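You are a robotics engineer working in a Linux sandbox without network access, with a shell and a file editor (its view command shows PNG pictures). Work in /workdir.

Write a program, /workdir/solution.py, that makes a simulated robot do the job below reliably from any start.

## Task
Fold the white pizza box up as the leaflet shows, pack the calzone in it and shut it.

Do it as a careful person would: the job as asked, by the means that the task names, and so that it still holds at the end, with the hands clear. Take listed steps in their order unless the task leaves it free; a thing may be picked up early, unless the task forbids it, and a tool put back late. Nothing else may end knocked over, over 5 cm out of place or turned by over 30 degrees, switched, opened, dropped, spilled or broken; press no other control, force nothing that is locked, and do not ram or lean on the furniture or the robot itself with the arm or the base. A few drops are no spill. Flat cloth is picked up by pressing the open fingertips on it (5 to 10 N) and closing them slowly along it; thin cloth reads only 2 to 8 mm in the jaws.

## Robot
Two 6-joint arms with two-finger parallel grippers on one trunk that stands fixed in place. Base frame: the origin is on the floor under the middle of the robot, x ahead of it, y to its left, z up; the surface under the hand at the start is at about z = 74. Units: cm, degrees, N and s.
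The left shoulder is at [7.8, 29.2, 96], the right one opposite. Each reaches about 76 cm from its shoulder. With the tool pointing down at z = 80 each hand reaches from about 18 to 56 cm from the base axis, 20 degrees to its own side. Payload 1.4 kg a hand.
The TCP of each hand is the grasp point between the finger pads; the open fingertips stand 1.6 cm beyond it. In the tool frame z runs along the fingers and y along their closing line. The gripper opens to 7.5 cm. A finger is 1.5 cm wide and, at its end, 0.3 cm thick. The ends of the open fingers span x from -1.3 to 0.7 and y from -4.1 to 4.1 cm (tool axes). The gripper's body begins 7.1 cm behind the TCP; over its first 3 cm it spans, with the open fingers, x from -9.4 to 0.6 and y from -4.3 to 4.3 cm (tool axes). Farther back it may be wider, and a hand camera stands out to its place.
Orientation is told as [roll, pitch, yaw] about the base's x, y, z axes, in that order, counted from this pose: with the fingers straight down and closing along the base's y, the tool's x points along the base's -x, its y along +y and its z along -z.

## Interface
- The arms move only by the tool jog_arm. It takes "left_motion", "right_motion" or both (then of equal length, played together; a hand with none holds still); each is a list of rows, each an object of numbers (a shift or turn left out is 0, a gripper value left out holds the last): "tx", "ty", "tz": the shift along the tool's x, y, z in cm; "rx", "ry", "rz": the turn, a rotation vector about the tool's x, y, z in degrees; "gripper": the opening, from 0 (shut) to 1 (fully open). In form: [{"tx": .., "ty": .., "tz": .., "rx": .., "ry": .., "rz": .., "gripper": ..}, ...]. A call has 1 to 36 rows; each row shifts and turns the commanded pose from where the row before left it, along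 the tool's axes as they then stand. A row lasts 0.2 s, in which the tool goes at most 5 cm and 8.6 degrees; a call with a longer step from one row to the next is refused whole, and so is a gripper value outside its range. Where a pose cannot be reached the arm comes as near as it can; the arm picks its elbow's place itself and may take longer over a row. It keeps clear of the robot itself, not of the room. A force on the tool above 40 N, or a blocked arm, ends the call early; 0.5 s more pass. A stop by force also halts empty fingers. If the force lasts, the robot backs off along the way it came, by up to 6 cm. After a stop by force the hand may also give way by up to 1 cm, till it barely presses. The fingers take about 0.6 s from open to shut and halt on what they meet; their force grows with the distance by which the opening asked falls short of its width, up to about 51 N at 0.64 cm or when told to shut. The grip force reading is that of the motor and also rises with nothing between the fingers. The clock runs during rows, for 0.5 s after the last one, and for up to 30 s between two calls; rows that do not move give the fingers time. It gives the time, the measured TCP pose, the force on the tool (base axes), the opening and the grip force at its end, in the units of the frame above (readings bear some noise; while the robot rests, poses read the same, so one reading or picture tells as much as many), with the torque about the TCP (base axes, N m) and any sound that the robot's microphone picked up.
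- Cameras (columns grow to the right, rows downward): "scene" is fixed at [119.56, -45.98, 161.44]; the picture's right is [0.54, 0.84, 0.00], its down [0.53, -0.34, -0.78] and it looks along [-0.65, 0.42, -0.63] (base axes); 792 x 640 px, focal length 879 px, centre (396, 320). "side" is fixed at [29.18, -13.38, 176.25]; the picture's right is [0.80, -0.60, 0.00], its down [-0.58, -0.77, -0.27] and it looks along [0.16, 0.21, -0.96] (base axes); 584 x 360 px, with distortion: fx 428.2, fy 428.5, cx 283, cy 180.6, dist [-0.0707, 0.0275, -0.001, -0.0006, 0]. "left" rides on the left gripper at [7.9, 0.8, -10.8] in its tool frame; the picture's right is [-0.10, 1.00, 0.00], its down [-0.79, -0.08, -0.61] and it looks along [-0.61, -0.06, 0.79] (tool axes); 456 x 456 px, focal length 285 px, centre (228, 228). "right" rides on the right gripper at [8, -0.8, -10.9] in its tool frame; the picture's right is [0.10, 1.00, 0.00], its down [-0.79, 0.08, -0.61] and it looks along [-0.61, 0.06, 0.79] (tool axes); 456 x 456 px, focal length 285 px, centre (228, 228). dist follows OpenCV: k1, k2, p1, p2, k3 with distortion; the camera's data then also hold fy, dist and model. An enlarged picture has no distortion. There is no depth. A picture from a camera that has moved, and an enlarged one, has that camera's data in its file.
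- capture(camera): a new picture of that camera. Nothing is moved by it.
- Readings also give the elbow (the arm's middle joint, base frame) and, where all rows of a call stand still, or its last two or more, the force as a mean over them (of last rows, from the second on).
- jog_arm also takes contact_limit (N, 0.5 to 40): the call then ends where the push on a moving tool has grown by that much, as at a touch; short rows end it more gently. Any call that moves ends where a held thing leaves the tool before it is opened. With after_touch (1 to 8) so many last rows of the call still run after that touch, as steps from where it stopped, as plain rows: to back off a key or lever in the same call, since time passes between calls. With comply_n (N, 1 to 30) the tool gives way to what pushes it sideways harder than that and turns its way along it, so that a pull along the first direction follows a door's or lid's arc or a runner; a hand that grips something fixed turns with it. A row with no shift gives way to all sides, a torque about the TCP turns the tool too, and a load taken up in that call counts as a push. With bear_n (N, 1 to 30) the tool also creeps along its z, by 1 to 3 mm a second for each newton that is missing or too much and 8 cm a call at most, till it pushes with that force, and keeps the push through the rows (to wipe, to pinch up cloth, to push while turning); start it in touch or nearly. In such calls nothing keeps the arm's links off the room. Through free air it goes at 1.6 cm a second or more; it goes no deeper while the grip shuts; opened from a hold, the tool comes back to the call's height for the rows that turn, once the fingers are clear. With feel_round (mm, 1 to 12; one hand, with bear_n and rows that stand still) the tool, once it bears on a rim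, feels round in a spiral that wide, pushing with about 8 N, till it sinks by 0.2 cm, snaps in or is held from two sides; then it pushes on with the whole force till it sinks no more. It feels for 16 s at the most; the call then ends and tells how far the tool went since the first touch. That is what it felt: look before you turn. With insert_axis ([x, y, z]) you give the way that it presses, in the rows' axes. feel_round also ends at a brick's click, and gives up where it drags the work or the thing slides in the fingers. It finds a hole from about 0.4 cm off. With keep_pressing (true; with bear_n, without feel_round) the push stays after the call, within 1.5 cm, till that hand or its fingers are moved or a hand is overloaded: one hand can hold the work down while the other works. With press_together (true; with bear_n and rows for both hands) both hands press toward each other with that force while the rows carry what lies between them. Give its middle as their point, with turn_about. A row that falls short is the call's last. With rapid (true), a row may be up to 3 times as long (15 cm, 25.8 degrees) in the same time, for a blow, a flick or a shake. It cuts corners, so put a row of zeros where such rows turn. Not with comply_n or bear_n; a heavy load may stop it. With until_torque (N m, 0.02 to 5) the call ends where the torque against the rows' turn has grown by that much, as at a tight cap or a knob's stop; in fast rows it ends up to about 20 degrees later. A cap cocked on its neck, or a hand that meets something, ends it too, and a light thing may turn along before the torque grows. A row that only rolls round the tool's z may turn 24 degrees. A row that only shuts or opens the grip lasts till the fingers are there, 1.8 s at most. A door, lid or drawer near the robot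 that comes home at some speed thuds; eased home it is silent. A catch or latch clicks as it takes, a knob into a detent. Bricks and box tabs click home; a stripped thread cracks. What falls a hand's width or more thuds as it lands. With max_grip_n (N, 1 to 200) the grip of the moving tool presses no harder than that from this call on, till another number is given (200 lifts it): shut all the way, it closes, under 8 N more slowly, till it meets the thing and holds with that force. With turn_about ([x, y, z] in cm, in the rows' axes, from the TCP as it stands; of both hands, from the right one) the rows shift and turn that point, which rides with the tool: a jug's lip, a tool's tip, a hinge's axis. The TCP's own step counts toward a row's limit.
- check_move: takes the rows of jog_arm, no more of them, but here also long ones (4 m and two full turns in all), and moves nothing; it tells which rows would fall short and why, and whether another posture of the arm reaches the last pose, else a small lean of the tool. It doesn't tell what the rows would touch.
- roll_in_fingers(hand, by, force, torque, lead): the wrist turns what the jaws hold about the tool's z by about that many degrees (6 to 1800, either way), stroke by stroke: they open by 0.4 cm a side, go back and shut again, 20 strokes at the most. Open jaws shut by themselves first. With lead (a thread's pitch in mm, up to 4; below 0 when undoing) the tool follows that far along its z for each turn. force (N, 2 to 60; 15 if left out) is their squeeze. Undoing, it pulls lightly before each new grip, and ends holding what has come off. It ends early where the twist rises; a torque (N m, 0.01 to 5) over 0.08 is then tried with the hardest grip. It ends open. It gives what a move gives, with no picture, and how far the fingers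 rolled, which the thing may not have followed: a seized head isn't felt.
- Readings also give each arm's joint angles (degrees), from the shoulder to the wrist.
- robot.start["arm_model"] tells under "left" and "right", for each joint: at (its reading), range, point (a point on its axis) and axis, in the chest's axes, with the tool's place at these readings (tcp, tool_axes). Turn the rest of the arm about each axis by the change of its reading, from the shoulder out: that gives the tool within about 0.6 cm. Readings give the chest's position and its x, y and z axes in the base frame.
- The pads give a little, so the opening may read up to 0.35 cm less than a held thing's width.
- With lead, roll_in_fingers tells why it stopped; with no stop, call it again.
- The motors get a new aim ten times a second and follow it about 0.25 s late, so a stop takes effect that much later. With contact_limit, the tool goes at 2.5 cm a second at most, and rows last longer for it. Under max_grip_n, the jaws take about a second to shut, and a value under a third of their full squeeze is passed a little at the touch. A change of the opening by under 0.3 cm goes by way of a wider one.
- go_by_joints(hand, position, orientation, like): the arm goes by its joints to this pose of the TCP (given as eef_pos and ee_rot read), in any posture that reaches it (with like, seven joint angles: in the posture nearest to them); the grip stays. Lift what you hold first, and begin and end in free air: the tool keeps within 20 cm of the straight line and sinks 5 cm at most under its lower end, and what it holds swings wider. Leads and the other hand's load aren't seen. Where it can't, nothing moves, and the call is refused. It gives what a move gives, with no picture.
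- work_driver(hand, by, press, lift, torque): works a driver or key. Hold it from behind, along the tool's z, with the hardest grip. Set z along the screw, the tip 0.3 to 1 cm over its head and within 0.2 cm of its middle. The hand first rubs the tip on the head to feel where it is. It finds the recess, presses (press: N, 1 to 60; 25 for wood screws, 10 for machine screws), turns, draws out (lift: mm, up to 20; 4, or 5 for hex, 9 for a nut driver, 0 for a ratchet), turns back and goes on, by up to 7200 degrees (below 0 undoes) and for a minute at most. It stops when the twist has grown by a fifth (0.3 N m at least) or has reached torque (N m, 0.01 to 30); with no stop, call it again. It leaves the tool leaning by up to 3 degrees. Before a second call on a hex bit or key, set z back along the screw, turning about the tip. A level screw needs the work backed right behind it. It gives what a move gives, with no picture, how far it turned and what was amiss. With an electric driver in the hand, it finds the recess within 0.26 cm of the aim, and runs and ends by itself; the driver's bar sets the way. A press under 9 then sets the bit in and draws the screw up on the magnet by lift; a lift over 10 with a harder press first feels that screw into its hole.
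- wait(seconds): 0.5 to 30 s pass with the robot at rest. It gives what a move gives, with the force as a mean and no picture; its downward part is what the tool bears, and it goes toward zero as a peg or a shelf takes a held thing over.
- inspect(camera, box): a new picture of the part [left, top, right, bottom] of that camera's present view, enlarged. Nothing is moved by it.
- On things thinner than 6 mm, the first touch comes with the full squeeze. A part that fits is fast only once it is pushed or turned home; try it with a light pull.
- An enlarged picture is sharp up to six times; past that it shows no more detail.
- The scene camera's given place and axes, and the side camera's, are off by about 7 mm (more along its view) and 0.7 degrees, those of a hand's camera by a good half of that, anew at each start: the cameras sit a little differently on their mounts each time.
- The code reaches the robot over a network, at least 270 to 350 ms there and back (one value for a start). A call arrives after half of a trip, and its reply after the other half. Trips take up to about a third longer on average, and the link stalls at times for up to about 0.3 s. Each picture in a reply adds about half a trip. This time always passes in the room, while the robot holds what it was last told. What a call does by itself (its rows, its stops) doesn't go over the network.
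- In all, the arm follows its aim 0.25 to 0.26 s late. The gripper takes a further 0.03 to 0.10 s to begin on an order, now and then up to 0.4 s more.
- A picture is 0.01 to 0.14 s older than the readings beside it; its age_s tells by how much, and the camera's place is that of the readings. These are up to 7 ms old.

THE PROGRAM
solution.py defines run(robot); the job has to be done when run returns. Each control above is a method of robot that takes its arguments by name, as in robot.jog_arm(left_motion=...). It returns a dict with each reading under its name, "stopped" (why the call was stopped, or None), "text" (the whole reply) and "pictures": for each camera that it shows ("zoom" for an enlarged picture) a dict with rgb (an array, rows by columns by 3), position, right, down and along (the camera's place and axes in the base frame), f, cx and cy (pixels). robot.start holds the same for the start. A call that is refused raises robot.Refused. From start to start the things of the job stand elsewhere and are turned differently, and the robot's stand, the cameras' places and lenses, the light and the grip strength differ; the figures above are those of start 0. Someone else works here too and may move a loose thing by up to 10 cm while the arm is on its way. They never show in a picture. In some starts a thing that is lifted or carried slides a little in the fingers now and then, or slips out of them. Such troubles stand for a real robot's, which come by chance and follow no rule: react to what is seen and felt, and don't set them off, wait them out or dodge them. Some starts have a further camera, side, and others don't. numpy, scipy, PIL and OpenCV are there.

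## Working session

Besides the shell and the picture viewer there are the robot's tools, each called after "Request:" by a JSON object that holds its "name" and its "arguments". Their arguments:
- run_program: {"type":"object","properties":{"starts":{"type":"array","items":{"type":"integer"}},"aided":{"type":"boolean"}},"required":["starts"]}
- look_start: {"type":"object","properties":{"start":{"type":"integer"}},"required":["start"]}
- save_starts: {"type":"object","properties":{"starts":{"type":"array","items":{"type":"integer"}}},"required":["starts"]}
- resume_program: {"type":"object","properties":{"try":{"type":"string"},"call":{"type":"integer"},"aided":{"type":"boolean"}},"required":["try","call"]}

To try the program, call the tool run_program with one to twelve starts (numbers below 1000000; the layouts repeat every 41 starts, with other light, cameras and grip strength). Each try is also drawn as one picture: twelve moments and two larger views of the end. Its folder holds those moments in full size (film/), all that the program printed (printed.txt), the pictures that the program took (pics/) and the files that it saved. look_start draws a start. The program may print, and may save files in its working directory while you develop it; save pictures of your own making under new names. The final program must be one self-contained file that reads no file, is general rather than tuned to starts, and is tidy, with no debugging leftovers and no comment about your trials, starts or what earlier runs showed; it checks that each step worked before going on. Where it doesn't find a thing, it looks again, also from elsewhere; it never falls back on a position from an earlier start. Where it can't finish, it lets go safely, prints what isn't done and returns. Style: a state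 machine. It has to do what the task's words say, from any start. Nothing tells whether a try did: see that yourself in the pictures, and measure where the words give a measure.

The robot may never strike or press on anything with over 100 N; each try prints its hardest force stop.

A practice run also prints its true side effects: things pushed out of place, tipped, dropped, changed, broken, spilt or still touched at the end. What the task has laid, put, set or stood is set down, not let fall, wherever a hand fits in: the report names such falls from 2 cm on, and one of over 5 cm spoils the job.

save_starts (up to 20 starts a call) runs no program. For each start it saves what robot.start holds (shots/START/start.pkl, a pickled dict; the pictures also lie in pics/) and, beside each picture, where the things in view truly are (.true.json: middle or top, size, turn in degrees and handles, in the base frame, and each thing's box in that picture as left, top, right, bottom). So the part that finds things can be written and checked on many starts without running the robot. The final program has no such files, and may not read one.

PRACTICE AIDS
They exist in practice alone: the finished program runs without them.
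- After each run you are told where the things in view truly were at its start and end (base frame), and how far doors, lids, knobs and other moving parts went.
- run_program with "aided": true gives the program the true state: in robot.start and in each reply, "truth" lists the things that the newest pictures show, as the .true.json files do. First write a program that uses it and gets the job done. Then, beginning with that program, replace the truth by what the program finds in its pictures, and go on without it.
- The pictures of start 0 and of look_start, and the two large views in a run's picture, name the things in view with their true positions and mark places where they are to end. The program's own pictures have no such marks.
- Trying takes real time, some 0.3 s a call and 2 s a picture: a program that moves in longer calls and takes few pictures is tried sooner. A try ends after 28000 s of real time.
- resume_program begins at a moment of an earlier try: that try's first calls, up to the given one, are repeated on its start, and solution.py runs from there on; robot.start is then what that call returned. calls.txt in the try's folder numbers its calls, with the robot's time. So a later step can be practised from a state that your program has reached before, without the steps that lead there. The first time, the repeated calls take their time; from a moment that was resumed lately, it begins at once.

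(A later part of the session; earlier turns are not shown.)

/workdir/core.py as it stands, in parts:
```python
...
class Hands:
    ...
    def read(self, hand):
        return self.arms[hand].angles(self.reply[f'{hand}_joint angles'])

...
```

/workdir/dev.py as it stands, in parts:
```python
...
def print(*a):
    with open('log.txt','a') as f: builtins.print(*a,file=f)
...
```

```bash
cd /workdir; cat fn.sh; for s in 290 297 255 287 291 295 302 304 305 307 315; do echo "== $s"; grep -E "Trouble|The box is|Not done|STOPPED|^END|Traceback|BAD|drag|board " runs/104_start$s/log.txt | cut -c1-170; grep '!!' runs/104_start$s/log.txt | grep -v "head pan, tilt: \[[-0-9., ]*\]'\]$" | grep -vi "click" | cut -c1-220 | head -5; done
```

```text
f () 
{ 
    sed -e 's/; the commanded pose is now the measured one//' -e 's/ cpu[0-9]*//' $1 | tr '\n' ' ' | sed -e 's/ #/\n#/g' -e 's/  */ /g' | cut -c1-${2:-330}
}
g () { f $1 ${2:-420} | sed -e 's/ aim [0-9]v/ a/g' -e 's/ z([^)]*)//g' -e 's/ d([^)]*)//g' -e 's/ err([^)]*)\( [lr] c\)/\1/g' -e 's/look \([0-9]\)v/L\1/g' -e 's/ box(/ (/g' | grep -v '^#[0-9]* t[0-9]* [A-Z_]* *$'; }
== 290
   calibrate box (31.3 11.6 37.9) leaf [ 44.65  38.45 -61.17] board [ 52.6  -13.1   -9.38] edge None
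   crease_front box (31.4 11.8 38.1) leaf [ 44.65  38.9  -61.17] board [ 53.05 -12.65  -9.38] edge (44, np.float64(10.8))
Trouble while raising the side walls: the serving board is in the way
   board True [ 52.6  -13.1  -11.25] [53.4, -13.2, 76.7]
   drag [ 64.6  -33.88 -11.25]
   board True [ 53.95 -13.1  -11.25] [53.4, -13.2, 76.7]
   board True [ 61.   -28.48   7.5 ] [62.7, -28.7, 76.7]
Trouble while folding the ears in: the right hand was stopped: out of reach
   board True [ 61.9  -28.04   9.38] [62.7, -28.7, 76.7]
   board True [ 62.35 -28.04   7.5 ] [51.6, -6.8, 75.8]
   look 4v Elf-13 Ellw-8 Elbe-12 Erlw-4 Erbe-16 BAD box(29.7 -3.0 2.5) bw=88 l=94 lf=86
   board True [ 61.9  -28.04   9.38] [30.0, -3.3, 75.8]
   drag [ 52.6  -13.1  -11.25]
   board True [ 61.   -28.04   9.38] [30.0, -3.3, 75.8]
   board True [ 54.4  -14.45  -9.38] [30.0, -3.3, 75.8]
   look 16v Elf-13 Ellw-8 Elbe-11 Erlw-4 Erbe-10 BAD box(29.7 -3.0 2.4) bw=88 rbe=90
The box is folded, the calzone is in it and the lid is shut.
END t1784 cpu74 calls 930 pics 342
  !! 602 ['head pan, tilt: [-3.3, 64.1]', 'stopped in row 2 (right hand): the held thing left the tool; the commanded pose is now the measured one']
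== 297
   calibrate box (27.2 19.8 73.7) leaf [ 49.15  41.15 -44.22] board [47.2  -1.85 52.5 ] edge None
   crease_front box (26.8 20.0 73.7) leaf [ 48.7   41.15 -44.22] board [46.75 -1.4  54.38] edge (45, np.float64(15.5))
Trouble while folding the ears in: an ear has jammed
Trouble while folding the ears in: the serving board is in the way
   board True [47.65 -1.85 50.62] [47.1, -1.3, 76.7]
   drag [ 66.04 -17.28  50.62]
   board True [47.2  -2.75 46.88] [47.1, -1.3, 76.7]
   board True [ 60.63 -12.33 -97.5 ] [60.9, -11.6, 76.7]
Trouble while folding the ears in: an ear has jammed
   board True [57.48 -6.93 -5.62] [60.9, -11.6, 76.7]
   board True [ 60.19 -10.53 -93.75] [40.7, -10.0, 75.8]
   look 4v Elf-16 Ellw-9 Erlw-4 BAD box(30.2 14.8 -151.2) bw=88 l=93 lf=86
   board True [ 60.63 -11.88  86.25] [30.4, 14.4, 75.8]
   drag [47.65 -1.85 50.62]
   board True [ 60.19 -12.33 -97.5 ] [30.4, 14.4, 75.8]
   board True [53.5  -6.35 61.88] [30.4, 14.4, 75.8]
   drag [47.65 -1.85 50.62]
   board True [53.5  -6.8  63.75] [30.4, 14.4, 75.8]
   board True [49.   -2.3  56.25] [30.4, 14.4, 75.8]
   look 24v Ebw-4 Elf-16 Ellw-9 Erlw-4 BAD box(30.3 14.9 -151.0) bw=88
   aim 1v err(-0.3 0.1 -0.2) Ebw-5 Elf-15 Ellw-9 Erlw-4 BAD l c0.0 z(-0.0 0.0 -1.0) d(-0.3 0.0 -0.1)
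   board True [49.   -1.4  54.38] [30.4, 14.4, 75.8]
The box is folded, the calzone is in it and the lid is shut.
END t2103 cpu98 calls 1103 pics 413
  !! 23 ["left hand out of reach, approached as far as the arm can: row 15 (row 15: the arm would meet the robot's body; short by 1.3 cm and 4.0 degrees)"]
  !! 336 ['stopped in row 9 (right hand): the force on the tool passed its limit at 40 N (the readings are from after the stop); the commanded pose is now the measured one']
  !! 595 ['stopped in row 2 (right hand): the held thing left the tool; the commanded pose is now the measured one']
== 255
   calibrate box (51.4 17.8 15.6) leaf [  86.05   21.35 -105.26] board [ 59.8  -14.45  -7.5 ] edge None
   crease_front box (51.3 17.8 15.5) leaf [  86.05   21.35 -105.26] board [ 59.8  -14.45  -7.5 ] edge (0, np.float64(35.5))
Trouble while raising the side walls: the right hand was stopped: stopped in row 8 (right hand): the arm was blocked (hand on something outside); the commanded pose is no
Trouble while raising the side walls: a hand was stopped: stopped in row 1 (left hand): the force on the tool passed its limit at 40 N (the readings are from after the st
   board True [ 59.8  -14.45  -5.62] [60.4, -15.1, 76.7]
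   board True [ 60.7  -14.45  -5.62] [53.6, 5.7, 75.8]
   look 5v Elf-11 Ellw-6 Elbe-14 Erlw-8 Erbe+4 BAD box(45.1 11.1 169.1) bw=88 l=94 lf=85 lbe=90 rbe=90
   look 4v Elf-12 Ellw-6 Elbe-14 Erlw-8 Erbe-14 BAD box(45.1 11.1 169.2) bw=88
The box is folded, the calzone is in it and the lid is shut.
END t1897 cpu90 calls 973 pics 352
  !! 279 ['stopped in row 8 (right hand): the arm was blocked (hand on something outside); the commanded pose is now the measured one']
  !! 341 ['stopped in row 1 (left hand): the force on the tool passed its limit at 40 N (the readings are from after the stop); the commanded pose is now the measured one']
== 287
   calibrate box (35.2 15.1 69.7) leaf [ 56.8   37.55 -54.39] board [ 57.55  -9.05 -80.62] edge None
   crease_front box (35.2 15.2 69.9) leaf [ 56.8   37.55 -54.39] board [ 58.    -8.6  -78.75] edge (45, np.float64(15.8))
Trouble while creasing the inner wall: a hand was stopped: stopped in row 2 (left hand): the force on the tool passed its limit at 40 N (the readings are from after the s
Trouble while folding the ears in: an ear has jammed
Trouble while folding the ears in: an ear has jammed
Trouble while folding the ears in: an ear has jammed
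Trouble while folding the ears in: an ear has jammed
   board True [ 58.    -8.15 -78.75] [58.7, -9.1, 76.7]
   board True [ 57.55  -9.5  -82.5 ] [36.9, -3.9, 75.8]
   look 4v Elf-12 Ellw-4 Elbe-17 Erlw-5 Erbe-13 BAD box(36.2 -3.9 12.5) bw=88 l=94 lf=85 rbe=90
   look 4v Elf-12 Ellw-4 Elbe-17 Erlw-9 Erbe-13 BAD box(36.2 -3.9 12.4) bw=88
The box is folded, the calzone is in it and the lid is shut.
END t1731 cpu65 calls 909 pics 283
  !! 50 ['stopped in row 2 (left hand): the force on the tool passed its limit at 40 N (the readings are from after the stop); the commanded pose is now the measured one']
  !! 590 ['stopped in row 2 (right hand): the held thing left the tool; the commanded pose is now the measured one']
  !! 591 ['stopped in row 2 (right hand): the held thing left the tool; the commanded pose is now the measured one']
== 291
   calibrate box (49.6 16.8 -12.7) leaf [ 89.2   29.45 -96.78] board [ 54.4  -16.25  50.62] edge None
   crease_front box (49.3 16.7 -13.1) leaf [ 89.2   29.   -96.78] board [ 53.05 -17.15  48.75] edge (0, np.float64(35.5))
Trouble while raising the side walls: a hand was stopped: stopped in row 2 (right hand): the arm was blocked (hand on something outside); the commanded pose is now the me
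Trouble while raising the side walls: a hand was stopped: stopped in row 1 (right hand): the arm was blocked (hand on something outside); the commanded pose is now the me
Trouble while setting the side walls upright: the left hand was stopped: out of reach
Trouble while folding the wings of the lid: the arms cannot move the box from there
Trouble while folding the wings of the lid: the arms cannot move the box from there
Trouble while folding the wings of the lid: the arms cannot move the box from there
   board True [ 54.85  -8.6  -63.75] [53.8, -17.3, 76.7]
   board True [ 53.05 -17.6   48.75] [53.8, -17.3, 76.7]
   board True [ 53.5  -15.8   43.12] [49.7, 6.9, 75.8]
   look 6v Elf-16 Ellw-6 Elbe-8 Erbe-5 BAD box(45.7 9.0 8.2) bw=88 l=94 lf=85 lbe=90
   look 4v Elf-16 Ellw-6 Elbe-9 Erbe-8 BAD box(45.7 9.0 8.3) bw=88
The box is folded, the calzone is in it and the lid is shut.
END t1910 cpu106 calls 935 pics 315
  !! 113 ['stopped in row 2 (right hand): the arm was blocked (hand on something outside); the commanded pose is now the measured one']
  !! 126 ['stopped in row 1 (right hand): the arm was blocked (hand on something outside); the commanded pose is now the measured one']
  !! 471 ["left hand out of reach, approached as far as the arm can: row 1 (row 1: the arm can't take that pose from this posture; short by 0.0 cm and 3.0 degrees)"]
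  !! 546 ['stopped in row 2 (right hand): the held thing left the tool; the commanded pose is now the measured one']
== 295
   calibrate box (32.1 8.0 23.8) leaf [ 40.15  47.   -27.26] board [59.8  -9.95 67.5 ] edge None
   crease_front box (31.9 7.9 23.8) leaf [ 40.15  46.55 -27.26] board [59.35 -9.5  63.75] edge (45, np.float64(10.5))
Trouble while raising the side walls: the left hand was stopped: stopped in row 7 (left hand): the force on the tool passed its limit at 40 N (the readings are from after
Trouble while folding the ears in: an ear has jammed
   look 5v err(0.8 0.4 2.1) Els+5 Erfe+14 BAD box(36.9 9.8 41.3) rs=91 rfe=-31 rbe=33
   aim 1v err(0.8 0.3 1.8) Els+6 Elfe+6 Ers+5 Erfe+14 BAD r c0.0 z(0.1 0.0 -1.0) d(-0.1 -0.1 -0.0)
   board True [ 61.15 -10.4   65.62] [60.7, -10.1, 76.7]
   board True [ 61.15 -10.4   63.75] [36.9, -5.9, 75.8]
   look 5v Elf-12 Ellw-6 Elbe-19 Erbe-15 BAD box(36.4 -6.9 17.6) bw=88 l=94 lf=85 rbe=90
   look 4v Elf-12 Ellw-6 Elbe-20 Erbe-16 BAD box(36.5 -7.0 17.7) bw=88
The box is folded, the calzone is in it and the lid is shut.
END t1847 cpu76 calls 938 pics 319
  !! 193 ['stopped in row 7 (left hand): the force on the tool passed its limit at 40 N (the readings are from after the stop); the commanded pose is now the measured one']
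  !! 584 ['stopped in row 1 (right hand): the held thing left the tool; the commanded pose is now the measured one']
  !! 585 ['stopped in row 1 (right hand): the held thing left the tool; the commanded pose is now the measured one']
  !! 586 ['stopped in row 2 (right hand): the held thing left the tool; the commanded pose is now the measured one']
== 302
   calibrate box (46.4 18.6 2.4) leaf [ 79.75  20.45 -88.31] board [ 52.15 -19.85  52.5 ] edge None
   crease_front box (46.3 18.6 2.4) leaf [ 79.75  20.45 -88.31] board [ 51.7  -19.4   50.62] edge (0, np.float64(35.5))
Trouble while creasing the inner wall: a hand was stopped: stopped in row 1 (right hand): the arm was blocked (hand on something outside); the commanded pose is now the m
Trouble while raising the side walls: a hand was stopped: stopped in row 2 (left hand): the force on the tool passed its limit at 40 N (the readings are from after the st
   board True [ 52.6 -20.3  52.5] [52.7, -19.8, 76.7]
   board True [ 52.15 -20.3   54.38] [49.3, 1.3, 75.8]
   look 7v err(0.2 0.6 -0.2) Ebw+7 El-9 Elf-15 Erlw-7 BAD box(42.4 2.9 -0.7) bw=88 l=94 lf=85 lbe=90
   look 4v err(0.2 0.7 -0.1) Ebw+9 El-10 Elf-14 Erlw-7 BAD box(42.4 3.1 -0.6) bw=88
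The box is folded, the calzone is in it and the lid is shut.
END t1967 cpu92 calls 1020 pics 345
  !! 67 ['stopped in row 1 (right hand): the arm was blocked (hand on something outside); the commanded pose is now the measured one']
  !! 155 ['stopped in row 2 (left hand): the force on the tool passed its limit at 40 N (the readings are from after the stop); the commanded pose is now the measured one']
  !! 629 ['stopped in row 2 (right hand): the held thing left the tool; the commanded pose is now the measured one']
  !! 633 ['stopped in row 1 (right hand): the held thing left the tool; the commanded pose is now the measured one']
== 304
   calibrate box (26.9 15.3 61.2) leaf [ 48.7   40.7  -37.43] board [ 53.5   -7.7  -39.38] edge None
   crease_front box (26.8 15.3 60.9) leaf [ 48.25  40.7  -37.44] board [ 53.05  -7.7  -37.5 ] edge (45, np.float64(10.8))
Trouble while raising the side walls: a hand was stopped: stopped in row 2 (left hand): the force on the tool passed its limit at 40 N (the readings are from after the st
Trouble while folding the ears in: an ear has jammed
Trouble while folding the ears in: an ear has jammed
Trouble while folding the ears in: the serving board is in the way
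   board True [ 55.75  -9.5  -41.25] [53.9, -8.3, 76.7]
   drag [ 67.75 -30.28 -41.25]
   board True [ 55.3   -9.5  -39.38] [53.9, -8.3, 76.7]
   board True [ 65.95 -28.04 -45.  ] [65.8, -27.8, 76.7]
Trouble while folding the ears in: the right hand was stopped: out of reach
   look 4v Elf-28 Erlw+11 BAD box(46.7 7.4 76.0) ls=89
   aim 1v Elf-28 Erlw+11 BAD l c0.1 z(0.1 -0.2 -1.0) d(-0.0 -0.1 0.0)
   look 4v Elf-28 Erlw+8 BAD box(28.7 1.6 8.4) rs=92
   aim 1v Elf-28 Erlw+8 BAD l c0.3 z(-0.3 -0.2 -0.9) d(-0.1 0.2 -0.0)
   aim 1v Elf-28 Erlw+8 BAD r c0.3 z(0.1 0.4 -0.9) d(-0.0 0.1 -0.0)
   look 5v Elf-22 BAD box(28.6 2.7 9.8) fw=51 wt=10
   aim 4v Elf-22 BAD l c1.4 z(-0.1 -0.6 -0.8)
Trouble while rolling the inner wall in and latching it: the box is not as it was
   aim 4v Ellw+10 BAD l c1.4 z(-0.1 -0.6 -0.8) d(-0.2 0.1 -0.0)
   aim 1v Ellw+10 BAD r c0.3 z(-0.4 0.4 -0.8) d(-0.3 -0.1 0.1)
   look 4v Ellw+11 BAD box(28.6 2.6 9.9) fw=90 wt=92 iw=88 lfe=90 rfe=90
   aim 1v err(-0.0 0.4 -1.0) Ellw+11 BAD r c0.0 z(0.0 0.0 -1.0) d(-0.0 0.3 -0.0)
Trouble while folding the wings of the lid: the left hand was stopped: stopped in row 1 (left hand): the force on the tool passed its limit at 40 N (the readings are from
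   board True [ 56.05 -14.09  41.25] [65.8, -27.8, 76.7]
   board True [ 64.6  -26.23 -48.75] [51.8, -10.7, 75.8]
   look 4v El-4 Elf-19 Ellw-10 Erlw-4 Erbe+4 BAD box(33.5 -11.5 1.8) bw=88 l=94 lf=85
   board True [ 43.45 -42.88  45.  ] [34.1, -11.7, 75.8]
   drag [ 55.75  -9.5  -41.25]
Trouble while putting the serving board back: no arm can slide the serving board
STOPPED
END t1620 cpu80 calls 887 pics 299
  !! 68 ['stopped in row 2 (left hand): the force on the tool passed its limit at 40 N (the readings are from after the stop); the commanded pose is now the measured one']
  !! 464 ['right hand out of reach, approached as far as the arm can: row 7 (row 7: the arm would meet the other arm; short by 1.3 cm and 0.0 degrees)']
  !! 465 ['right hand out of reach, approached as far as the arm can: row 5 (row 5: the arm would meet the other arm; short by 0.9 cm and 0.0 degrees)']
  !! 635 ['stopped in row 1 (left hand): the force on the tool passed its limit at 40 N (the readings are from after the stop); the commanded pose is now the measured one']
== 305
   calibrate box (48.9 18.5 -30.2) leaf [ 86.5   11.9  -88.31] board [ 48.1  -22.55 -50.62] edge None
   crease_front box (48.8 18.3 -30.3) leaf [ 86.5   11.45 -88.3 ] board [ 47.65 -22.55 -50.62] edge (0, np.float64(30.5))
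   look 4v Els-12 Elbe-11 BAD box(40.4 10.3 3.7) ls=92
   aim 1v Elbe-11 BAD r c0.7 z(0.3 0.2 -0.9) d(0.0 -0.1 -0.1)
   board True [ 47.65 -21.2  -50.62] [48.1, -22.5, 76.7]
   board True [ 47.65 -22.55 -52.5 ] [55.1, -0.1, 75.8]
   look 5v Elf-13 Ellw-8 Erlw-4 BAD box(38.8 4.9 3.0) bw=88 l=94 lf=86
   look 4v El-6 Elf-13 Ellw-8 Erlw-4 Erbe+6 BAD box(38.9 4.9 3.0) bw=88 rbe=90
   aim 1v err(0.3 -0.2 -0.6) El-7 Elf-13 Ellw-8 Erlw-4 Erbe+6 BAD l c0.0 z(0.0 0.0 -1.0) d(0.2 -0.2 0.4)
The box is folded, the calzone is in it and the lid is shut.
END t1841 cpu93 calls 862 pics 287
  !! 439 ['stopped in row 2 (right hand): the held thing left the tool; the commanded pose is now the measured one']
  !! 443 ['stopped in row 1 (right hand): the held thing left the tool; the commanded pose is now the measured one']
== 307
   calibrate box (29.5 26.9 56.1) leaf [ 46.9   56.   -27.26] board [ 61.15   7.6  -15.  ] edge None
   crease_front box (29.5 26.9 56.0) leaf [ 47.35  55.55 -27.26] board [ 59.35   8.5  -16.88] edge (45, np.float64(20.8))
Trouble while folding the ears in: the serving board is in the way
   board True [ 61.15   7.6  -16.88] [60.6, 8.0, 76.7]
   drag [ 58.37  -8.16 -16.88]
   board True [ 61.15   7.6  -16.88] [60.6, 8.0, 76.7]
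   board True [58.37 -2.31  5.62] [58.5, -2.1, 76.7]
Trouble while folding the wings of the lid: the left hand was stopped: out of reach
   board True [58.37 -2.31  3.75] [58.5, -2.1, 76.7]
   board True [58.37 -2.76  1.88] [50.0, 18.2, 75.8]
   look 4v Elf-28 Ellw-7 BAD box(34.7 19.0 168.4) bw=88 l=94 lf=85
   board True [58.37 -2.31  3.75] [35.5, 19.5, 75.8]
   drag [ 61.15   7.6  -16.88]
   board True [57.47 -2.76  1.88] [35.5, 19.5, 75.8]
   board True [ 30.1  -10.85 -20.62] [35.5, 19.5, 75.8]
   drag [ 61.15   7.6  -16.88]
Trouble while putting the serving board back: no arm can slide the serving board
   look 16v Elf-28 Ellw-7 BAD box(34.7 19.0 168.3) lbe=90
   board True [ 29.2  -10.85 -18.75] [35.5, 19.5, 75.8]
   drag [ 61.15   7.6  -16.88]
Trouble while putting the serving board back: no arm can slide the serving board
   look 8v err(0.3 -0.1 -0.3) Elf-27 Ellw-7 Erlw-4 BAD box(34.8 18.9 168.4) 
   board True [ 30.1  -10.85 -20.62] [35.5, 19.5, 75.8]
   drag [ 61.15   7.6  -16.88]
Trouble while putting the serving board back: no arm can slide the serving board
   look 8v err(0.3 -0.1 -0.4) Elf-27 Ellw-7 Erlw-4 BAD box(34.8 18.9 168.3) 
   board True [ 30.1  -10.85 -20.62] [35.5, 19.5, 75.8]
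   drag [ 61.15   7.6  -16.88]
Trouble while putting the serving board back: no arm can slide the serving board
   look 8v err(0.3 -0.1 -0.3) Elf-27 Ellw-7 Erlw-4 BAD box(34.8 18.9 168.4) 
STOPPED
END t1670 cpu77 calls 912 pics 363
  !! 449 ['stopped in row 2 (right hand): the held thing left the tool; the commanded pose is now the measured one']
  !! 639 ["left hand out of reach, approached as far as the arm can: row 1 (row 1: the arm can't take that pose from this posture; short by 0.0 cm and 5.0 degrees)"]
== 315
   calibrate box (36.1 14.6 75.3) leaf [ 50.05  49.25 -32.35] board [ 67.9   8.5 -37.5] edge None
   crease_front box (35.8 14.4 75.2) leaf [ 50.05  48.8  -32.35] board [ 65.65   9.4  -37.5 ] edge (45, np.float64(20.8))
Trouble while raising the side walls: the left hand was stopped: out of reach
Trouble while folding the ears in: an ear has jammed
   board True [ 67.45   8.5  -39.38] [67.5, 8.9, 76.7]
   board True [ 67.9   8.5 -37.5] [57.3, -8.3, 75.8]
   look 5v err(-0.1 0.3 0.6) Ebw+5 El-4 Elf-11 Ellw-8 Elbe-11 Erlw-4 BAD box(39.8 0.8 21.5) bw=88 l=94 lf=85 lbe=90
   look 4v err(-0.1 0.5 -0.0) Ebw+7 El-4 Elf-11 Ellw-8 Elbe-9 Erlw-4 Erbe-5 BAD box(39.8 1.1 20.8) bw=88
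The box is folded, the calzone is in it and the lid is shut.
END t1812 cpu73 calls 867 pics 281
  !! 198 ["left hand out of reach, approached as far as the arm can: row 9 (row 9: the arm would meet the robot's body; short by 1.4 cm and 4.0 degrees)"]
  !! 554 ['stopped in row 2 (right hand): the held thing left the tool; the commanded pose is now the measured one']
  !! 557 ['stopped in row 1 (right hand): the held thing left the tool; the commanded pose is now the measured one']
```

```bash
cd /workdir; grep -v '!!' runs/104_start262/log.txt | cut -c1-200; cat src/j_work.py
```

```text
#0 t0 cpu0 SURVEY
   calibrate box (35.4 16.2 -17.4) leaf [ 69.85  15.5  -98.48] board [ 53.95 -19.4  -48.75] edge None
#8 t7 cpu1 CALIBRATE
   crease_front box (35.2 16.4 -17.3) leaf [ 69.4   15.5  -98.48] board [ 53.5  -18.95 -48.75] edge (0, np.float64(20.8))
   gauge [ 0.09 -0.05 -0.14]
    scene (0.0 -0.1 -0.5 -0.2 0.1 0.1)
    side (0.1 -0.2 0.1 0.2 -0.1 0.1)
    left (-0.0 -0.1 -0.2 0.3 0.2 -0.5 0.0 0.2 0.0 0.0 0.0 -0.0 0.0 -0.1 -0.1 1.0 -2.4 -2.3)
    right (0.3 0.1 -0.1 0.0 0.0 0.2 -0.0 0.1 0.0 -0.0 -0.0 0.0 0.0 0.0 0.0 -0.5 -2.0 -0.5)
#41 t106 cpu7 CREASE_FRONT
   aim 1v l c0.4 z(-0.0 0.1 -1.0) d(-0.0 0.2 -0.0)
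   look 4v box(35.2 16.4 -17.4) iw=-1
#53 t142 cpu8 CREASE_FRONT
   aim 1v l c0.4 z(-0.0 0.1 -1.0) d(0.2 0.2 -0.0)
   look 4v box(35.2 16.2 -17.3) iw=-1
#64 t169 cpu8 CREASE_FRONT
   aim 1v l c0.5 z(-0.0 0.1 -1.0) d(0.2 0.2 -0.0)
   look 4v box(35.2 16.1 -17.3) wt=4 iw=-0
#75 t195 cpu9 CREASE_FRONT
   aim 1v err(0.3 -0.1 -0.3) l c0.7 z(-0.0 0.1 -1.0) d(0.2 -0.0 0.1)
Trouble while creasing the inner wall: the left hand was stopped: out of reach
#82 t217 cpu9 RECOVER
   look 6v box(35.8 19.3 -18.7) iw=0
#89 t219 cpu10 CREASE_FRONT
   aim 1v l c0.8 z(0.0 0.1 -1.0) d(0.0 0.1 -0.0)
   look 4v box(35.8 19.4 -18.8) iw=1
#100 t245 cpu11 CREASE_FRONT
   aim 1v l c0.3 z(-0.0 0.1 -1.0) d(0.1 0.0 0.0)
   look 4v box(35.8 19.4 -18.8) iw=0
#111 t269 cpu11 CREASE_FRONT
   aim 1v err(0.3 0.1 -0.2) l c1.0 z(0.2 0.1 -1.0) d(0.2 0.1 0.0)
   look 4v box(35.8 19.8 -18.8) iw=13
STOPPED
END t291 cpu12 calls 122 pics 59


# ---------------------------------------------------------------- looking and doing

LOOKOUTS = np.array([(swing, -22, 100, 85, 90, 0) for swing in (0, -40, -20, 20)], float)
# The line of sight, in a hand camera's axes, to the part of its picture that the fingers leave free.
FREE_SIGHT = unit([0, -0.36, 1])


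def mirrored(q, hand):
    return q * [1 if hand == 'left' else -1, 1, 1, 1, 1, 1]


def shut_jaws(pose, gap=0.0):
    return pose._replace(gap=gap)


class Worker(Bench):
    """The bench with eyes: it finds things, and aims each stroke by what it sees just before."""

    def __init__(self, robot):
        super().__init__(Hands(robot))
        self.eyes = Eyes(self.hands)
        self.handled = []

    def lookout(self, posture):
        """Both arms go to a posture that is high and near their shoulders; gives their pictures from there."""
        for hand in HANDS:
            self.hands.settle(hand)
        paths = {hand: [Pose(*arm.pose(q), JAWS, NO_FORCE) for q in np.linspace(self.hands.joints(hand), mirrored(posture, hand), 9)[1:]]
                 for hand, arm in self.arms.items()}
        trouble = self.hands.play(paths, 4.5)
        if trouble:
            raise Trouble(f'the arms were stopped: {trouble}')
        return [self.eyes.take(hand) for hand in HANDS]

    def outlooks(self, hand, targets, distances, most=40):
        """Plans for a hand to have one of the targets in the free part of its camera's picture."""
        axes = attitudes((0, 20, 40), 8, 12)
        position, camera = self.eyes.mounted(hand, np.zeros(3), axes)
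        tips = np.array([target - position - camera @ FREE_SIGHT * distance for target in targets for distance in distances])
        axes = np.tile(axes, (len(tips), 1, 1))
        tips = tips.reshape(-1, 3)
        high = tips[:, 2] > TABLE + HOVER
        ways = Ways(tips[high, None], axes[high, None], np.zeros(1), np.zeros((1, 3)), self.random.random(high.sum()))
        room = [block._replace(half=block.half + 2) for block in self.things + self.box.blocks()]
        return feasible(self.arms[hand], ways, room, [], most=most)

    def in_sight(self, plan, points):
        """Which of these points the camera has in the free part of its picture at a plan's start."""
        position, axes = self.eyes.mounted(plan.hand, *plan.path[0][:2])
        local = (points - position) @ axes
        x, y = (local[:, :2] / np.maximum(local[:, 2:], 0.01)).T
        return (np.abs(x) < 0.76) & (y > -0.76) & (y < np.minimum(np.abs(x) - 0.25, 0.3))

    def view_from_elsewhere(self, box, names, views):
        """A hand's picture of some panels, from another side than these views."""
        target = np.concatenate([box.outline(name) for name in names]).mean(0)
        sides = unit(np.array([view.position for view in views if view.camera in HANDS] + [target - Z]) - target)

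        def merit(plan):
            position = self.eyes.mounted(plan.hand, *plan.path[0][:2])[0]
            edges = edges_of(box, position, NAMES if 'base' in names else names)
            return (np.sqrt(edges.weights @ self.in_sight(plan, edges.points)) * min(1 - (sides @ unit(position - target)).max(), 0.15)
                    / (1 + np.abs(plan.q[0] - self.hands.joints(plan.hand)).max() / 200))

        plans = [plan for hand in HANDS for plan in self.outlooks(hand, [target], (22, 30), 25)]
        if not plans:
            raise Trouble('no hand can look at the box')
        plan = max(plans, key=merit)
        self.approach(plan)
        return self.eyes.take(plan.hand, self.screens)

    @property
    def screens(self):
        """What may stand between a camera and the box."""
        return leaflet_blocks(self.leaflet) + self.contents

    def fixed_views(self, box, margin):
        points = box.rim()
        return [self.eyes.take(camera, self.screens, points + unit(points - box.middle) * margin) for camera in self.eyes.fixed]

    def look(self, expected, loose=()):
        """Find the box, which should be as expected but for its loose creases; look from elsewhere until that is sure."""
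        self.unpin()
        self.box, self.handled = expected, loose
        views = [self.eyes.take(hand, self.screens) for hand in HANDS] + self.fixed_views(expected, 3)
        fit = self.eyes.locate(views, expected, loose)
        if 'base' in fit.unsure:
            views = views[:2] + self.fixed_views(expected, 14)
            fit = self.eyes.search(views, expected, loose)
        for _ in range(3):
            if not fit.unsure:
                break
            if 'base' not in fit.unsure:
                self.box = fit.box
            views.append(self.view_from_elsewhere(self.box, fit.unsure, views))
            fit = self.eyes.search(views, expected, loose) if 'base' in fit.unsure else self.eyes.locate(views, expected, loose, fit.box)
        if 'base' in fit.unsure:
            raise Trouble('the box is not to be seen')
        self.box, self.handled = fit.box, []

    def aim(self, plan, ways):
        """With a hand at a plan's start, see that the box is still there; gives the plan's path for the box as it is."""
        def changed(fit):
            change = np.abs(numbers_of(fit.box) - numbers_of(self.box))
            return 'base' in fit.unsure or change.max() > 15 or np.linalg.norm(change[:2]) > 1.5

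        views = [self.eyes.take(plan.hand, self.screens)]
        fit = self.eyes.locate(views, self.box, shift=0.4)
        if fit.unsure or changed(fit):
            views += [self.eyes.take(OTHER[plan.hand], self.screens)] + self.fixed_views(self.box, 3)
            fit = self.eyes.locate(views, self.box, shift=0.4)
        if changed(fit):
            raise Trouble('the box is not as it was')
        self.box = fit.box
        view, first = views[0], plan.path[1]
        astray = view.slack[3:] + np.cross(np.radians(view.slack[:3]), first.tip - view.pivot)
        return nearest_path(ways(self.box), first, -astray)

    def arrange(self, rate):
        """Take the box, if need be, to a place for which rate(box, limit) is low."""
        for _ in range(3):
            goal = self.better_place(rate)
            if not goal:
                return
            for _ in range(5):
                if self.move_box(self.roads().to(goal)):
                    break
            if rate(self.box, np.inf) < EASY + 2:
                return

    def move_box(self, road):
        """Take the box along a road as far as one hold allows. Tells whether that was all the way."""
        for count in sorted({min(len(road), count) for count in (20, 16, 13, 10, 8, 6, 5, 4, 3, 2)} - {1}, reverse=True):
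            plans = self.carry_plans(road[:count]) or self.slide_plans(road[:count])
            if plans and max(plan.cost for plan in plans) < 3 + 18 / count:
                (self.slide if len(plans) > 1 else self.carry)(plans)
                self.look(road[count - 1])
                return count == len(road)
        if len(road) > 1:
            raise Trouble('the arms cannot move the box from there')
        return True

    def carry(self, plans):
        plan, = plans
        self.make_way(plan)
        self.approach(plan)
        self.hold_wall(plan.hand, self.aim(plan, self.carried(plan)))

    def hold_wall(self, hand, path):
        """Grip a standing wall, take it along a path and let go of it."""
        self.hands.move(hand, path[1:2], 2)
        self.hands.move(hand, path[2:3] * 5 + path[3:-2], 1.5, max_grip_n=30)
        self.hands.move(hand, path[-2:-1] * 4 + path[-1:], 2)
        self.hands.settle(hand)

    def carried(self, plan):
        """A plan's ways as they are for a box that lies a little differently."""
        middle = self.box.middle
        return lambda box: plan.ways._replace(tips=plan.ways.tips + box.middle - middle)

    def slide(self, plans):
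        self.make_way(plans[0])
        for plan in plans:
            self.approach(plan)
        self.aim(plans[0], self.carried(plans[0]))
        self.press_along({plan.hand: plan.path for plan in plans})

    def press_along(self, paths):
        """The hands come down on something flat, slide it along their paths and go up again."""
        def play(part, pace):
            if self.hands.play({hand: path[part] for hand, path in paths.items()}, pace):
                raise Trouble('a hand was stopped while sliding')

        for part, pace in ((slice(1, 2), 3), (slice(2, 4), 1.5)):
            for hand in paths:
                self.hands.settle(hand)
            play(part, pace)
        self.hands.track({hand: with_drag(path[3:-2]) for hand, path in paths.items()}, free=Z)
        play(slice(-2, None), 3)
        for hand in paths:
            self.hands.settle(hand)

    def glances(self):
        """Pictures from all cameras: first as the arms stand, then from one lookout after the other."""
        for posture in (None, *LOOKOUTS[2:]):
            for hand in HANDS * (posture is not None):
                self.travel(hand, mirrored(posture, hand), JAWS)
            yield [self.eyes.take(camera) for camera in (*self.eyes.fixed, *HANDS)]

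    def see_board(self, views, span=14):
        """Find the serving board near its last place. Tells whether these views show it."""
        board = find_board(views, self.board, span)
        self.board = self.board if board is None else board
        return board is not None

    def locate_board(self):
        if not any(self.see_board(views, 28) for views in self.glances()):
            raise Trouble('the serving board is not to be seen')

    def drag(self, goal):
        """Slide the serving board to a place."""
        plans, was = self.drag_plans(goal), self.board
        if not plans:
            raise Trouble('no arm can slide the serving board')
        plan = plans[0]
        self.make_way(plan)
        self.approach(plan)
        if not self.see_board(next(self.glances())) or np.linalg.norm((self.board - was)[:2]) > 2.5:
            raise Trouble('the serving board is not as it was')
        self.press_along({plan.hand: nearest_path(drag_ways(way_to(self.board, goal)), plan.path[1], 0)})
        self.board = goal

    def begin(self, stroke, *later):
        """Get ready for stroke(box): the box within reach for it and later ones, one hand holding it if need be.

        Gives the other hand, which is then at the stroke's start, its path, and the path of the one that holds.
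        """
        hands, held = self.hands, None
        self.arrange(partial(self.rate, (stroke, *later)))
        _, work, pin = self.choose(stroke(self.box))
        if work is None:
            raise Trouble('the arms do not reach there')
        self.make_way(pin or work)
        if pin:
            self.approach(pin)
            pin.path = held = self.aim(pin, lambda box: stroke(box).pins)
            hands.move(pin.hand, held[1:2])
            hands.settle(pin.hand)
            self.pin = pin
            hands.move(pin.hand, held[2:4], 1.5)
        self.approach(work)
        path = self.aim(work, lambda box: stroke(box).ways)
        touched = stroke(self.box).touched
        self.handled = ['front wall'] if 'front wall' in touched else ['back wall'] if 'lid' in touched else touched
        return work.hand, path, held

    def come_down(self, hand, path):
        self.hands.move(hand, path[1:2])
        self.hands.settle(hand)

    def break_crease(self, name):
        """Pinch a flat panel's edge up; the jaws squeeze only once the inner finger bears all the load."""
        hands, firmness = self.hands, 1 + 0.15 * (self.strokes['pinch', name] % 3)
        hand, path, _ = self.begin(partial(pinch, name=name))
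        path = [pose._replace(force=pose.force * firmness) for pose in path]
        self.strokes['pinch', name] += 1
        self.come_down(hand, path)
        hands.move(hand, [path[2], path[3], path[3]], 1.0)
        hands.move(hand, [shut_jaws(pose, 6.2) for pose in path[3:4] * 3 + path[4:5]], max_grip_n=14)
        hands.move(hand, [shut_jaws(pose) for pose in path[4:8]], max_grip_n=15.5 * firmness)
        hands.move(hand, [path[7]._replace(force=path[7].force * 0.3)] * 5 + path[8:], 2.5, max_grip_n=FULL_GRIP)
        hands.settle(hand)
        self.look(self.box.folded({name: 22}), [name])

    def sweep(self, stroke, name, hold, rest):
        """Fold a panel well past where it is to rest, hold it there, and let it spring back."""
        hands = self.hands
        hand, path, _ = self.begin(stroke)
        self.come_down(hand, path)
        hands.move(hand, path[2:5], 1.0)
        hands.track({hand: path[5:]})
        hands.wait(hold)
        back = [pose._replace(force=NO_FORCE, tip=pose.tip - unit(pose.force) * 0.3) for pose in path[:6:-1]]
        hands.move(hand, back + path[:1], 1.8)
        hands.settle(hand)
        self.look(self.box.folded({name: rest}), carried_by(name))

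    def let_go(self):
        """Take both hands out of whatever they are in, and up."""
        for hand in sorted(HANDS, key=lambda hand: bool(self.pin and self.pin.hand == hand)):
            gap = self.hands.opening(hand)
            self.hands.settle(hand, gap + 1.5 if gap > 0.15 else 0)
            here = self.hands.goal[hand]
            rise = TABLE + HOVER + 1.5 - here.tip[2]
            if rise > 2:
                out = here._replace(tip=here.tip - here.axes[:, 2] * min(rise, 3))
                self.hands.play({hand: [here] * 4 + [out, out._replace(tip=np.r_[out.tip[:2], here.tip[2] + rise])]}, 2, max_grip_n=FULL_GRIP)
                self.hands.settle(hand)
        self.pin = None


def nearest_path(ways, pose, shift):
    """Of some ways, the one whose second pose is nearest to this, shifted."""
    axes = np.broadcast_to(ways.axes, ways.tips.shape + (3,))
    k = np.argmin(np.linalg.norm(ways.tips[:, 1] - pose.tip, axis=-1) + 10 * np.linalg.norm(axes[:, 1] - pose.axes, axis=(1, 2)))
    return [Pose(*pose) for pose in zip(ways.tips[k] + shift, axes[k], ways.gaps, ways.forces)]
```

```bash
cd /workdir; cat > pst.py <<'E'
import sys,glob,re
for run in sys.argv[1:]:
  for f in sorted(glob.glob(f'runs/{run}_*/log.txt')):
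    t=open(f).read(); out=[]
    for seg in re.split(r'\n(?=#)',t):
        if 'CREASE_FRONT' in seg.split('\n')[0]:
            m=re.findall(r'aim .*? ([lr]) c([\d.]+) z\((.*?)\)',seg); l=re.findall(r'look.*',seg)
            if m: out.append(f"{m[-1][0]}z({m[-1][2]})->"+(' '.join(re.findall(r'(?:wt|iw)=-?\d+',l[-1])) if l else 'T'))
    print(f[5:17],len(out),' | '.join(out))
E
python3 pst.py 095 104; grep -n "def pinch" -A48 src/g_folds.py; grep -n "def find_board" -B30 -A40 src/h_see.py
```

```text
095_start247 3 rz(0.5 0.0 -0.9)->iw=1 | rz(0.3 0.0 -0.9)->iw=16 | rz(0.3 0.0 -0.9)->iw=27
095_start248 2 rz(0.2 0.1 -1.0)->iw=16 | rz(0.2 0.1 -1.0)->iw=28
095_start253 2 rz(0.6 0.0 -0.8)->iw=10 | rz(0.6 0.0 -0.8)->iw=20
095_start255 2 lz(0.6 0.0 -0.8)->iw=14 | lz(0.6 0.0 -0.8)->iw=24
095_start256 2 rz(0.5 0.0 -0.9)->iw=16 | rz(0.5 0.0 -0.9)->iw=27
095_start257 2 lz(0.2 0.1 -1.0)->wt=3 iw=10 | lz(0.2 0.1 -1.0)->iw=20
095_start259 2 rz(0.3 0.0 -0.9)->iw=14 | rz(0.3 0.0 -0.9)->iw=26
095_start260 2 rz(0.2 0.1 -1.0)->iw=14 | rz(0.2 0.1 -1.0)->iw=26
095_start262 4 lz(-0.0 0.1 -1.0)->iw=-1 | lz(-0.0 0.1 -1.0)->iw=-1 | lz(-0.0 0.1 -1.0)->T | lz(-0.0 0.1 -1.0)->iw=22
095_start265 2 rz(0.2 0.1 -1.0)->iw=5 | rz(0.2 0.1 -1.0)->iw=17
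095_start267 2 rz(0.3 0.0 -0.9)->iw=16 | rz(0.3 0.0 -0.9)->iw=28
095_start272 2 rz(0.3 0.0 -0.9)->iw=17 | rz(0.3 0.0 -0.9)->iw=28
104_start255 3 lz(0.6 0.0 -0.8)->iw=-0 | lz(0.6 0.0 -0.8)->iw=12 | lz(0.6 0.0 -0.8)->iw=25
104_start262 7 lz(-0.0 0.1 -1.0)->iw=-1 | lz(-0.0 0.1 -1.0)->iw=-1 | lz(-0.0 0.1 -1.0)->wt=4 iw=-0 | lz(-0.0 0.1 -1.0)->T | lz(0.0 0.1 -1.0)->iw=1 | lz(-0.0 0.1 -1.0)->iw=0 | lz(0.2 0.1 -1.0)->iw=13
104_start287 3 lz(-0.3 -0.1 -0.9)->T | rz(0.3 0.0 -0.9)->wt=3 iw=7 | rz(0.2 0.1 -1.0)->iw=18
104_start290 6 rz(0.3 0.0 -0.9)->iw=1 | rz(0.2 0.1 -1.0)->iw=-0 | rz(0.2 0.1 -1.0)->iw=0 | rz(0.0 0.1 -1.0)->wt=9 iw=2 | rz(0.2 0.1 -1.0)->iw=5 | rz(0.2 0.1 -1.0)->wt=14 iw=10
104_start291 2 lz(0.2 0.1 -1.0)->wt=3 iw=8 | lz(0.2 0.1 -1.0)->iw=18
104_start295 3 rz(0.2 0.1 -1.0)->wt=8 iw=2 | rz(0.2 0.1 -1.0)->wt=11 iw=7 | rz(0.2 0.1 -1.0)->iw=24
104_start297 2 rz(0.5 0.0 -0.9)->wt=5 iw=10 | rz(0.5 0.0 -0.9)->iw=23
104_start302 4 lz(0.6 0.0 -0.8)->iw=-0 | lz(0.0 0.0 -1.0)->T | lz(0.6 0.0 -0.8)->iw=10 | lz(0.6 0.0 -0.8)->iw=23
104_start304 2 rz(0.3 0.0 -0.9)->wt=5 iw=6 | rz(0.3 0.0 -0.9)->iw=16
104_start305 3 lz(0.0 0.1 -1.0)->wt=7 iw=0 | lz(0.0 0.1 -1.0)->wt=11 iw=2 | lz(0.0 0.1 -1.0)->iw=10
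104_start307 2 rz(0.5 0.0 -0.9)->wt=3 iw=11 | rz(0.5 0.0 -0.9)->iw=22
104_start315 3 rz(0.5 0.0 -0.9)->iw=-1 | rz(0.5 0.0 -0.9)->iw=13 | rz(0.5 0.0 -0.9)->iw=24
14:def pinch_ways(box, name, places=(0, -3, 3)):
15-    """One fingertip presses on the card while the other pinches a flat panel's edge up, which breaks its crease."""
16-    hinge, out, _ = box.crease(name)
17-    along = np.cross(out, Z)
18-    rolls = np.array([-3, -3, -3, -3, 0, 15, 30, 45, 45, 45, 0])
19-    rises = np.array([HOVER, 2, 0, 0, 0, 0, 0, 0, 0.5, 2.5, HOVER])
20-    forces = -Z * np.array([0, 0, 0, 18, 18, 18, 18, 18, 0, 0, 0])[:, None]
21-    tips, axes, cost = [], [], []
22-    for place, tilt, flip in itertools.product(places, range(-40, 41, 10), (1, -1)):
23-        upright = tool(leaning(along, tilt), out * flip)
24-        middle = hinge + along * place + out * (width(name) + 0.6 - JAWS / 2) + Z * 0.75 * abs(sin(tilt))
25-        inner = middle - out * JAWS / 2 + Z * CARD / 2
26-        rolled = turn(along, np.maximum(rolls, 0) * (rises < HOVER))
27-        tips.append(inner + apply(rolled, middle - inner) + Z * rises[:, None] + out * np.r_[[0] * 9, 1, 2][:, None])
28-        axes.append(turn(along, rolls) @ upright)
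29-        cost.append((tilt / 25) ** 2 + (place / 5) ** 2)
30-    return Ways(np.array(tips), np.array(axes), np.full(len(rolls), JAWS), forces, np.array(cost))
31-
32-
33-def sweep_ways(box, name, top, most_lap, push=5, places=(0, -3, 3)):
34-    """Shut fingers take the raised edge of a panel up on their flank, and then over its crease with their tip."""
35-    hinge, out, _ = box.crease(name)
36-    edge, begin = width(name), box.angles[name]
37-    axes = attitudes((15, 25, 35, 45, 55))
38-    wedge = overhang(axes, -out)
39-    axes, wedge = axes[wedge > 0], wedge[wedge > 0]
40-    angles = np.r_[[begin] * 4, np.arange(begin, top - 8, 13), min(top, 171)]
41-    rays, normals = ray(out, Z, angles), ray(out, Z, angles + 90)
42-    flank = np.maximum(angles, 90 - wedge[:, None])
43-    facing = ray(out, Z, flank + 90)
44-    lap = np.clip(edge * sin(begin) - 0.45 - bulge(axes, -Z), 0.3, most_lap)[:, None] + 0 * angles
45-    tips = hinge + rays * edge - ray(out, Z, flank) * lap[..., None] - normals * CARD / 2
46-    tips = tips - facing * bulge(axes[:, None], facing)[..., None]
47-    tips[:, :4] += out * np.array([1.8, 1.8, 1.3, 0.3])[:, None] + Z * np.array([HOVER - 1, 2, 0, 0])[:, None]
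48-    forces = normals * np.interp(angles, (begin, begin + 20), (1, push))[:, None]
49-    forces = (forces - rays * np.interp(angles, (35, 80), (2.0, 0))[:, None]) * (np.arange(len(angles)) > 3)[:, None]
50-    tips = tips + (np.cross(out, Z) * np.array(places)[:, None])[:, None, None]
51-    cost = ((wedge - 10) / 15) ** 2 + (lean_of(axes) / 45) ** 2 + (np.array(places)[:, None] / 5) ** 2
52-    return Ways(tips.reshape(-1, len(forces), 3), np.tile(axes, (len(places), 1, 1))[:, None], np.zeros(len(forces)),
53-                forces, cost.ravel())
54-
55-
56-def ear_ways(box, name, top=158, push=2.0):
57-    """A fingertip leans the side wall out, so that the ear will not dig in, and takes the ear round low down."""
58-    side = PANELS[name].parent
59-    hinge, out, fold = box.folded({side: min(box.angles[side], 79)}).crease(name)
60-    up = np.cross(out, fold) * np.sign(np.cross(out, fold)[2])
61-    angles = np.r_[[min(box.angles[name], 60)] * 3, np.linspace(min(box.angles[name], 60), top, 11), top, top]
62-    backs = np.r_[2.2, 2.2, 1.6, [0] * 11, 1.5, 2.5]
--
153:def pinch(box, name):
154-    hinge, out, _ = box.crease(name)
155-    ways = pinch_ways(box, name)
156-    ways = clear_of(ways, [box.blocks(carried_by(name))] * len(ways.gaps), 0.8)
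157-    return Stroke(box, ways, None, carried_by(name), (), hinge + out * np.array([[-2], [width(name) + 1]]))
158-
159-
160-def side_sweep(box, name, top, lap):
161-    s = PANELS[name].out[0]
162-    return Stroke(box, sweep_ways(box, name, top, lap), spots_on(box, [s, -s, -3 * s], [-5, 0, 5], (-2 * s, 0)),
163-                  carried_by(name), (), middle_of(box))
164-
165-
166-def ear_sweep(box, name):
167-    side = PANELS[name].parent
168-    s, e = PANELS[side].out[0], PANELS[name].out[1]
169-    pins = spots_on(box, [-4.5, 0, 4.5], [-5 * e, 0, 4 * e], (0, 0), [(-4 * s, 12 * e), (-4, -12 * e), (4, -12 * e)])
170-    return Stroke(box, ear_ways(box, name), pins, carried_by(side), (), middle_of(box))
171-
172-
173-def front_pins(box):
174-    return spots_on(box, [-4, 0, 4], [1, 3, 5], (0, 2))
175-
176-
177-def front_raise(box):
178-    touched = FRONT + ['left front ear', 'right front ear']
179-    return Stroke(box, raise_ways(box), front_pins(box), touched, (), middle_of(box))
180-
181-
182-def front_roll(box, wider=0.0):
183-    touched = FRONT + ['left front ear', 'right front ear', 'left side', 'right side']
184-    borne = np.array([np.r_[middle_of(box), [box.at(-6 * s, -7)]] for s in (1, -1)])
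185-    return Stroke(box, roll_ways(box, wider), front_pins(box), touched, (), borne)
186-
187-
188-def uprighting(box, name):
189-    return Stroke(box, carry_ways([box], name, 102), None, carried_by(name), (), middle_of(box))
190-
191-
192-def lid_sweep(box, name, top, lap):
193-    out = PANELS[name].out
194-    middle = PANELS[name].hinge - out * 9.5
195-    spots = [(middle + out * a + np.cross(out, Z) * b)[:2] for a in (-3, 0, 1.5) for b in (-4, 0, 4)]
196-    pins = spots_on(box, [], [], middle[:2], spots)
197-    return Stroke(box, sweep_ways(box, name, top, lap), pins, [name], (), box.at(*np.array([middle, PANELS[name].hinge]).T))
198-
199-
200-def lid_stages(box, slopes):
201-    """The box with its lid at these slopes: the back wall rises first, then the lid's own crease gives."""
```

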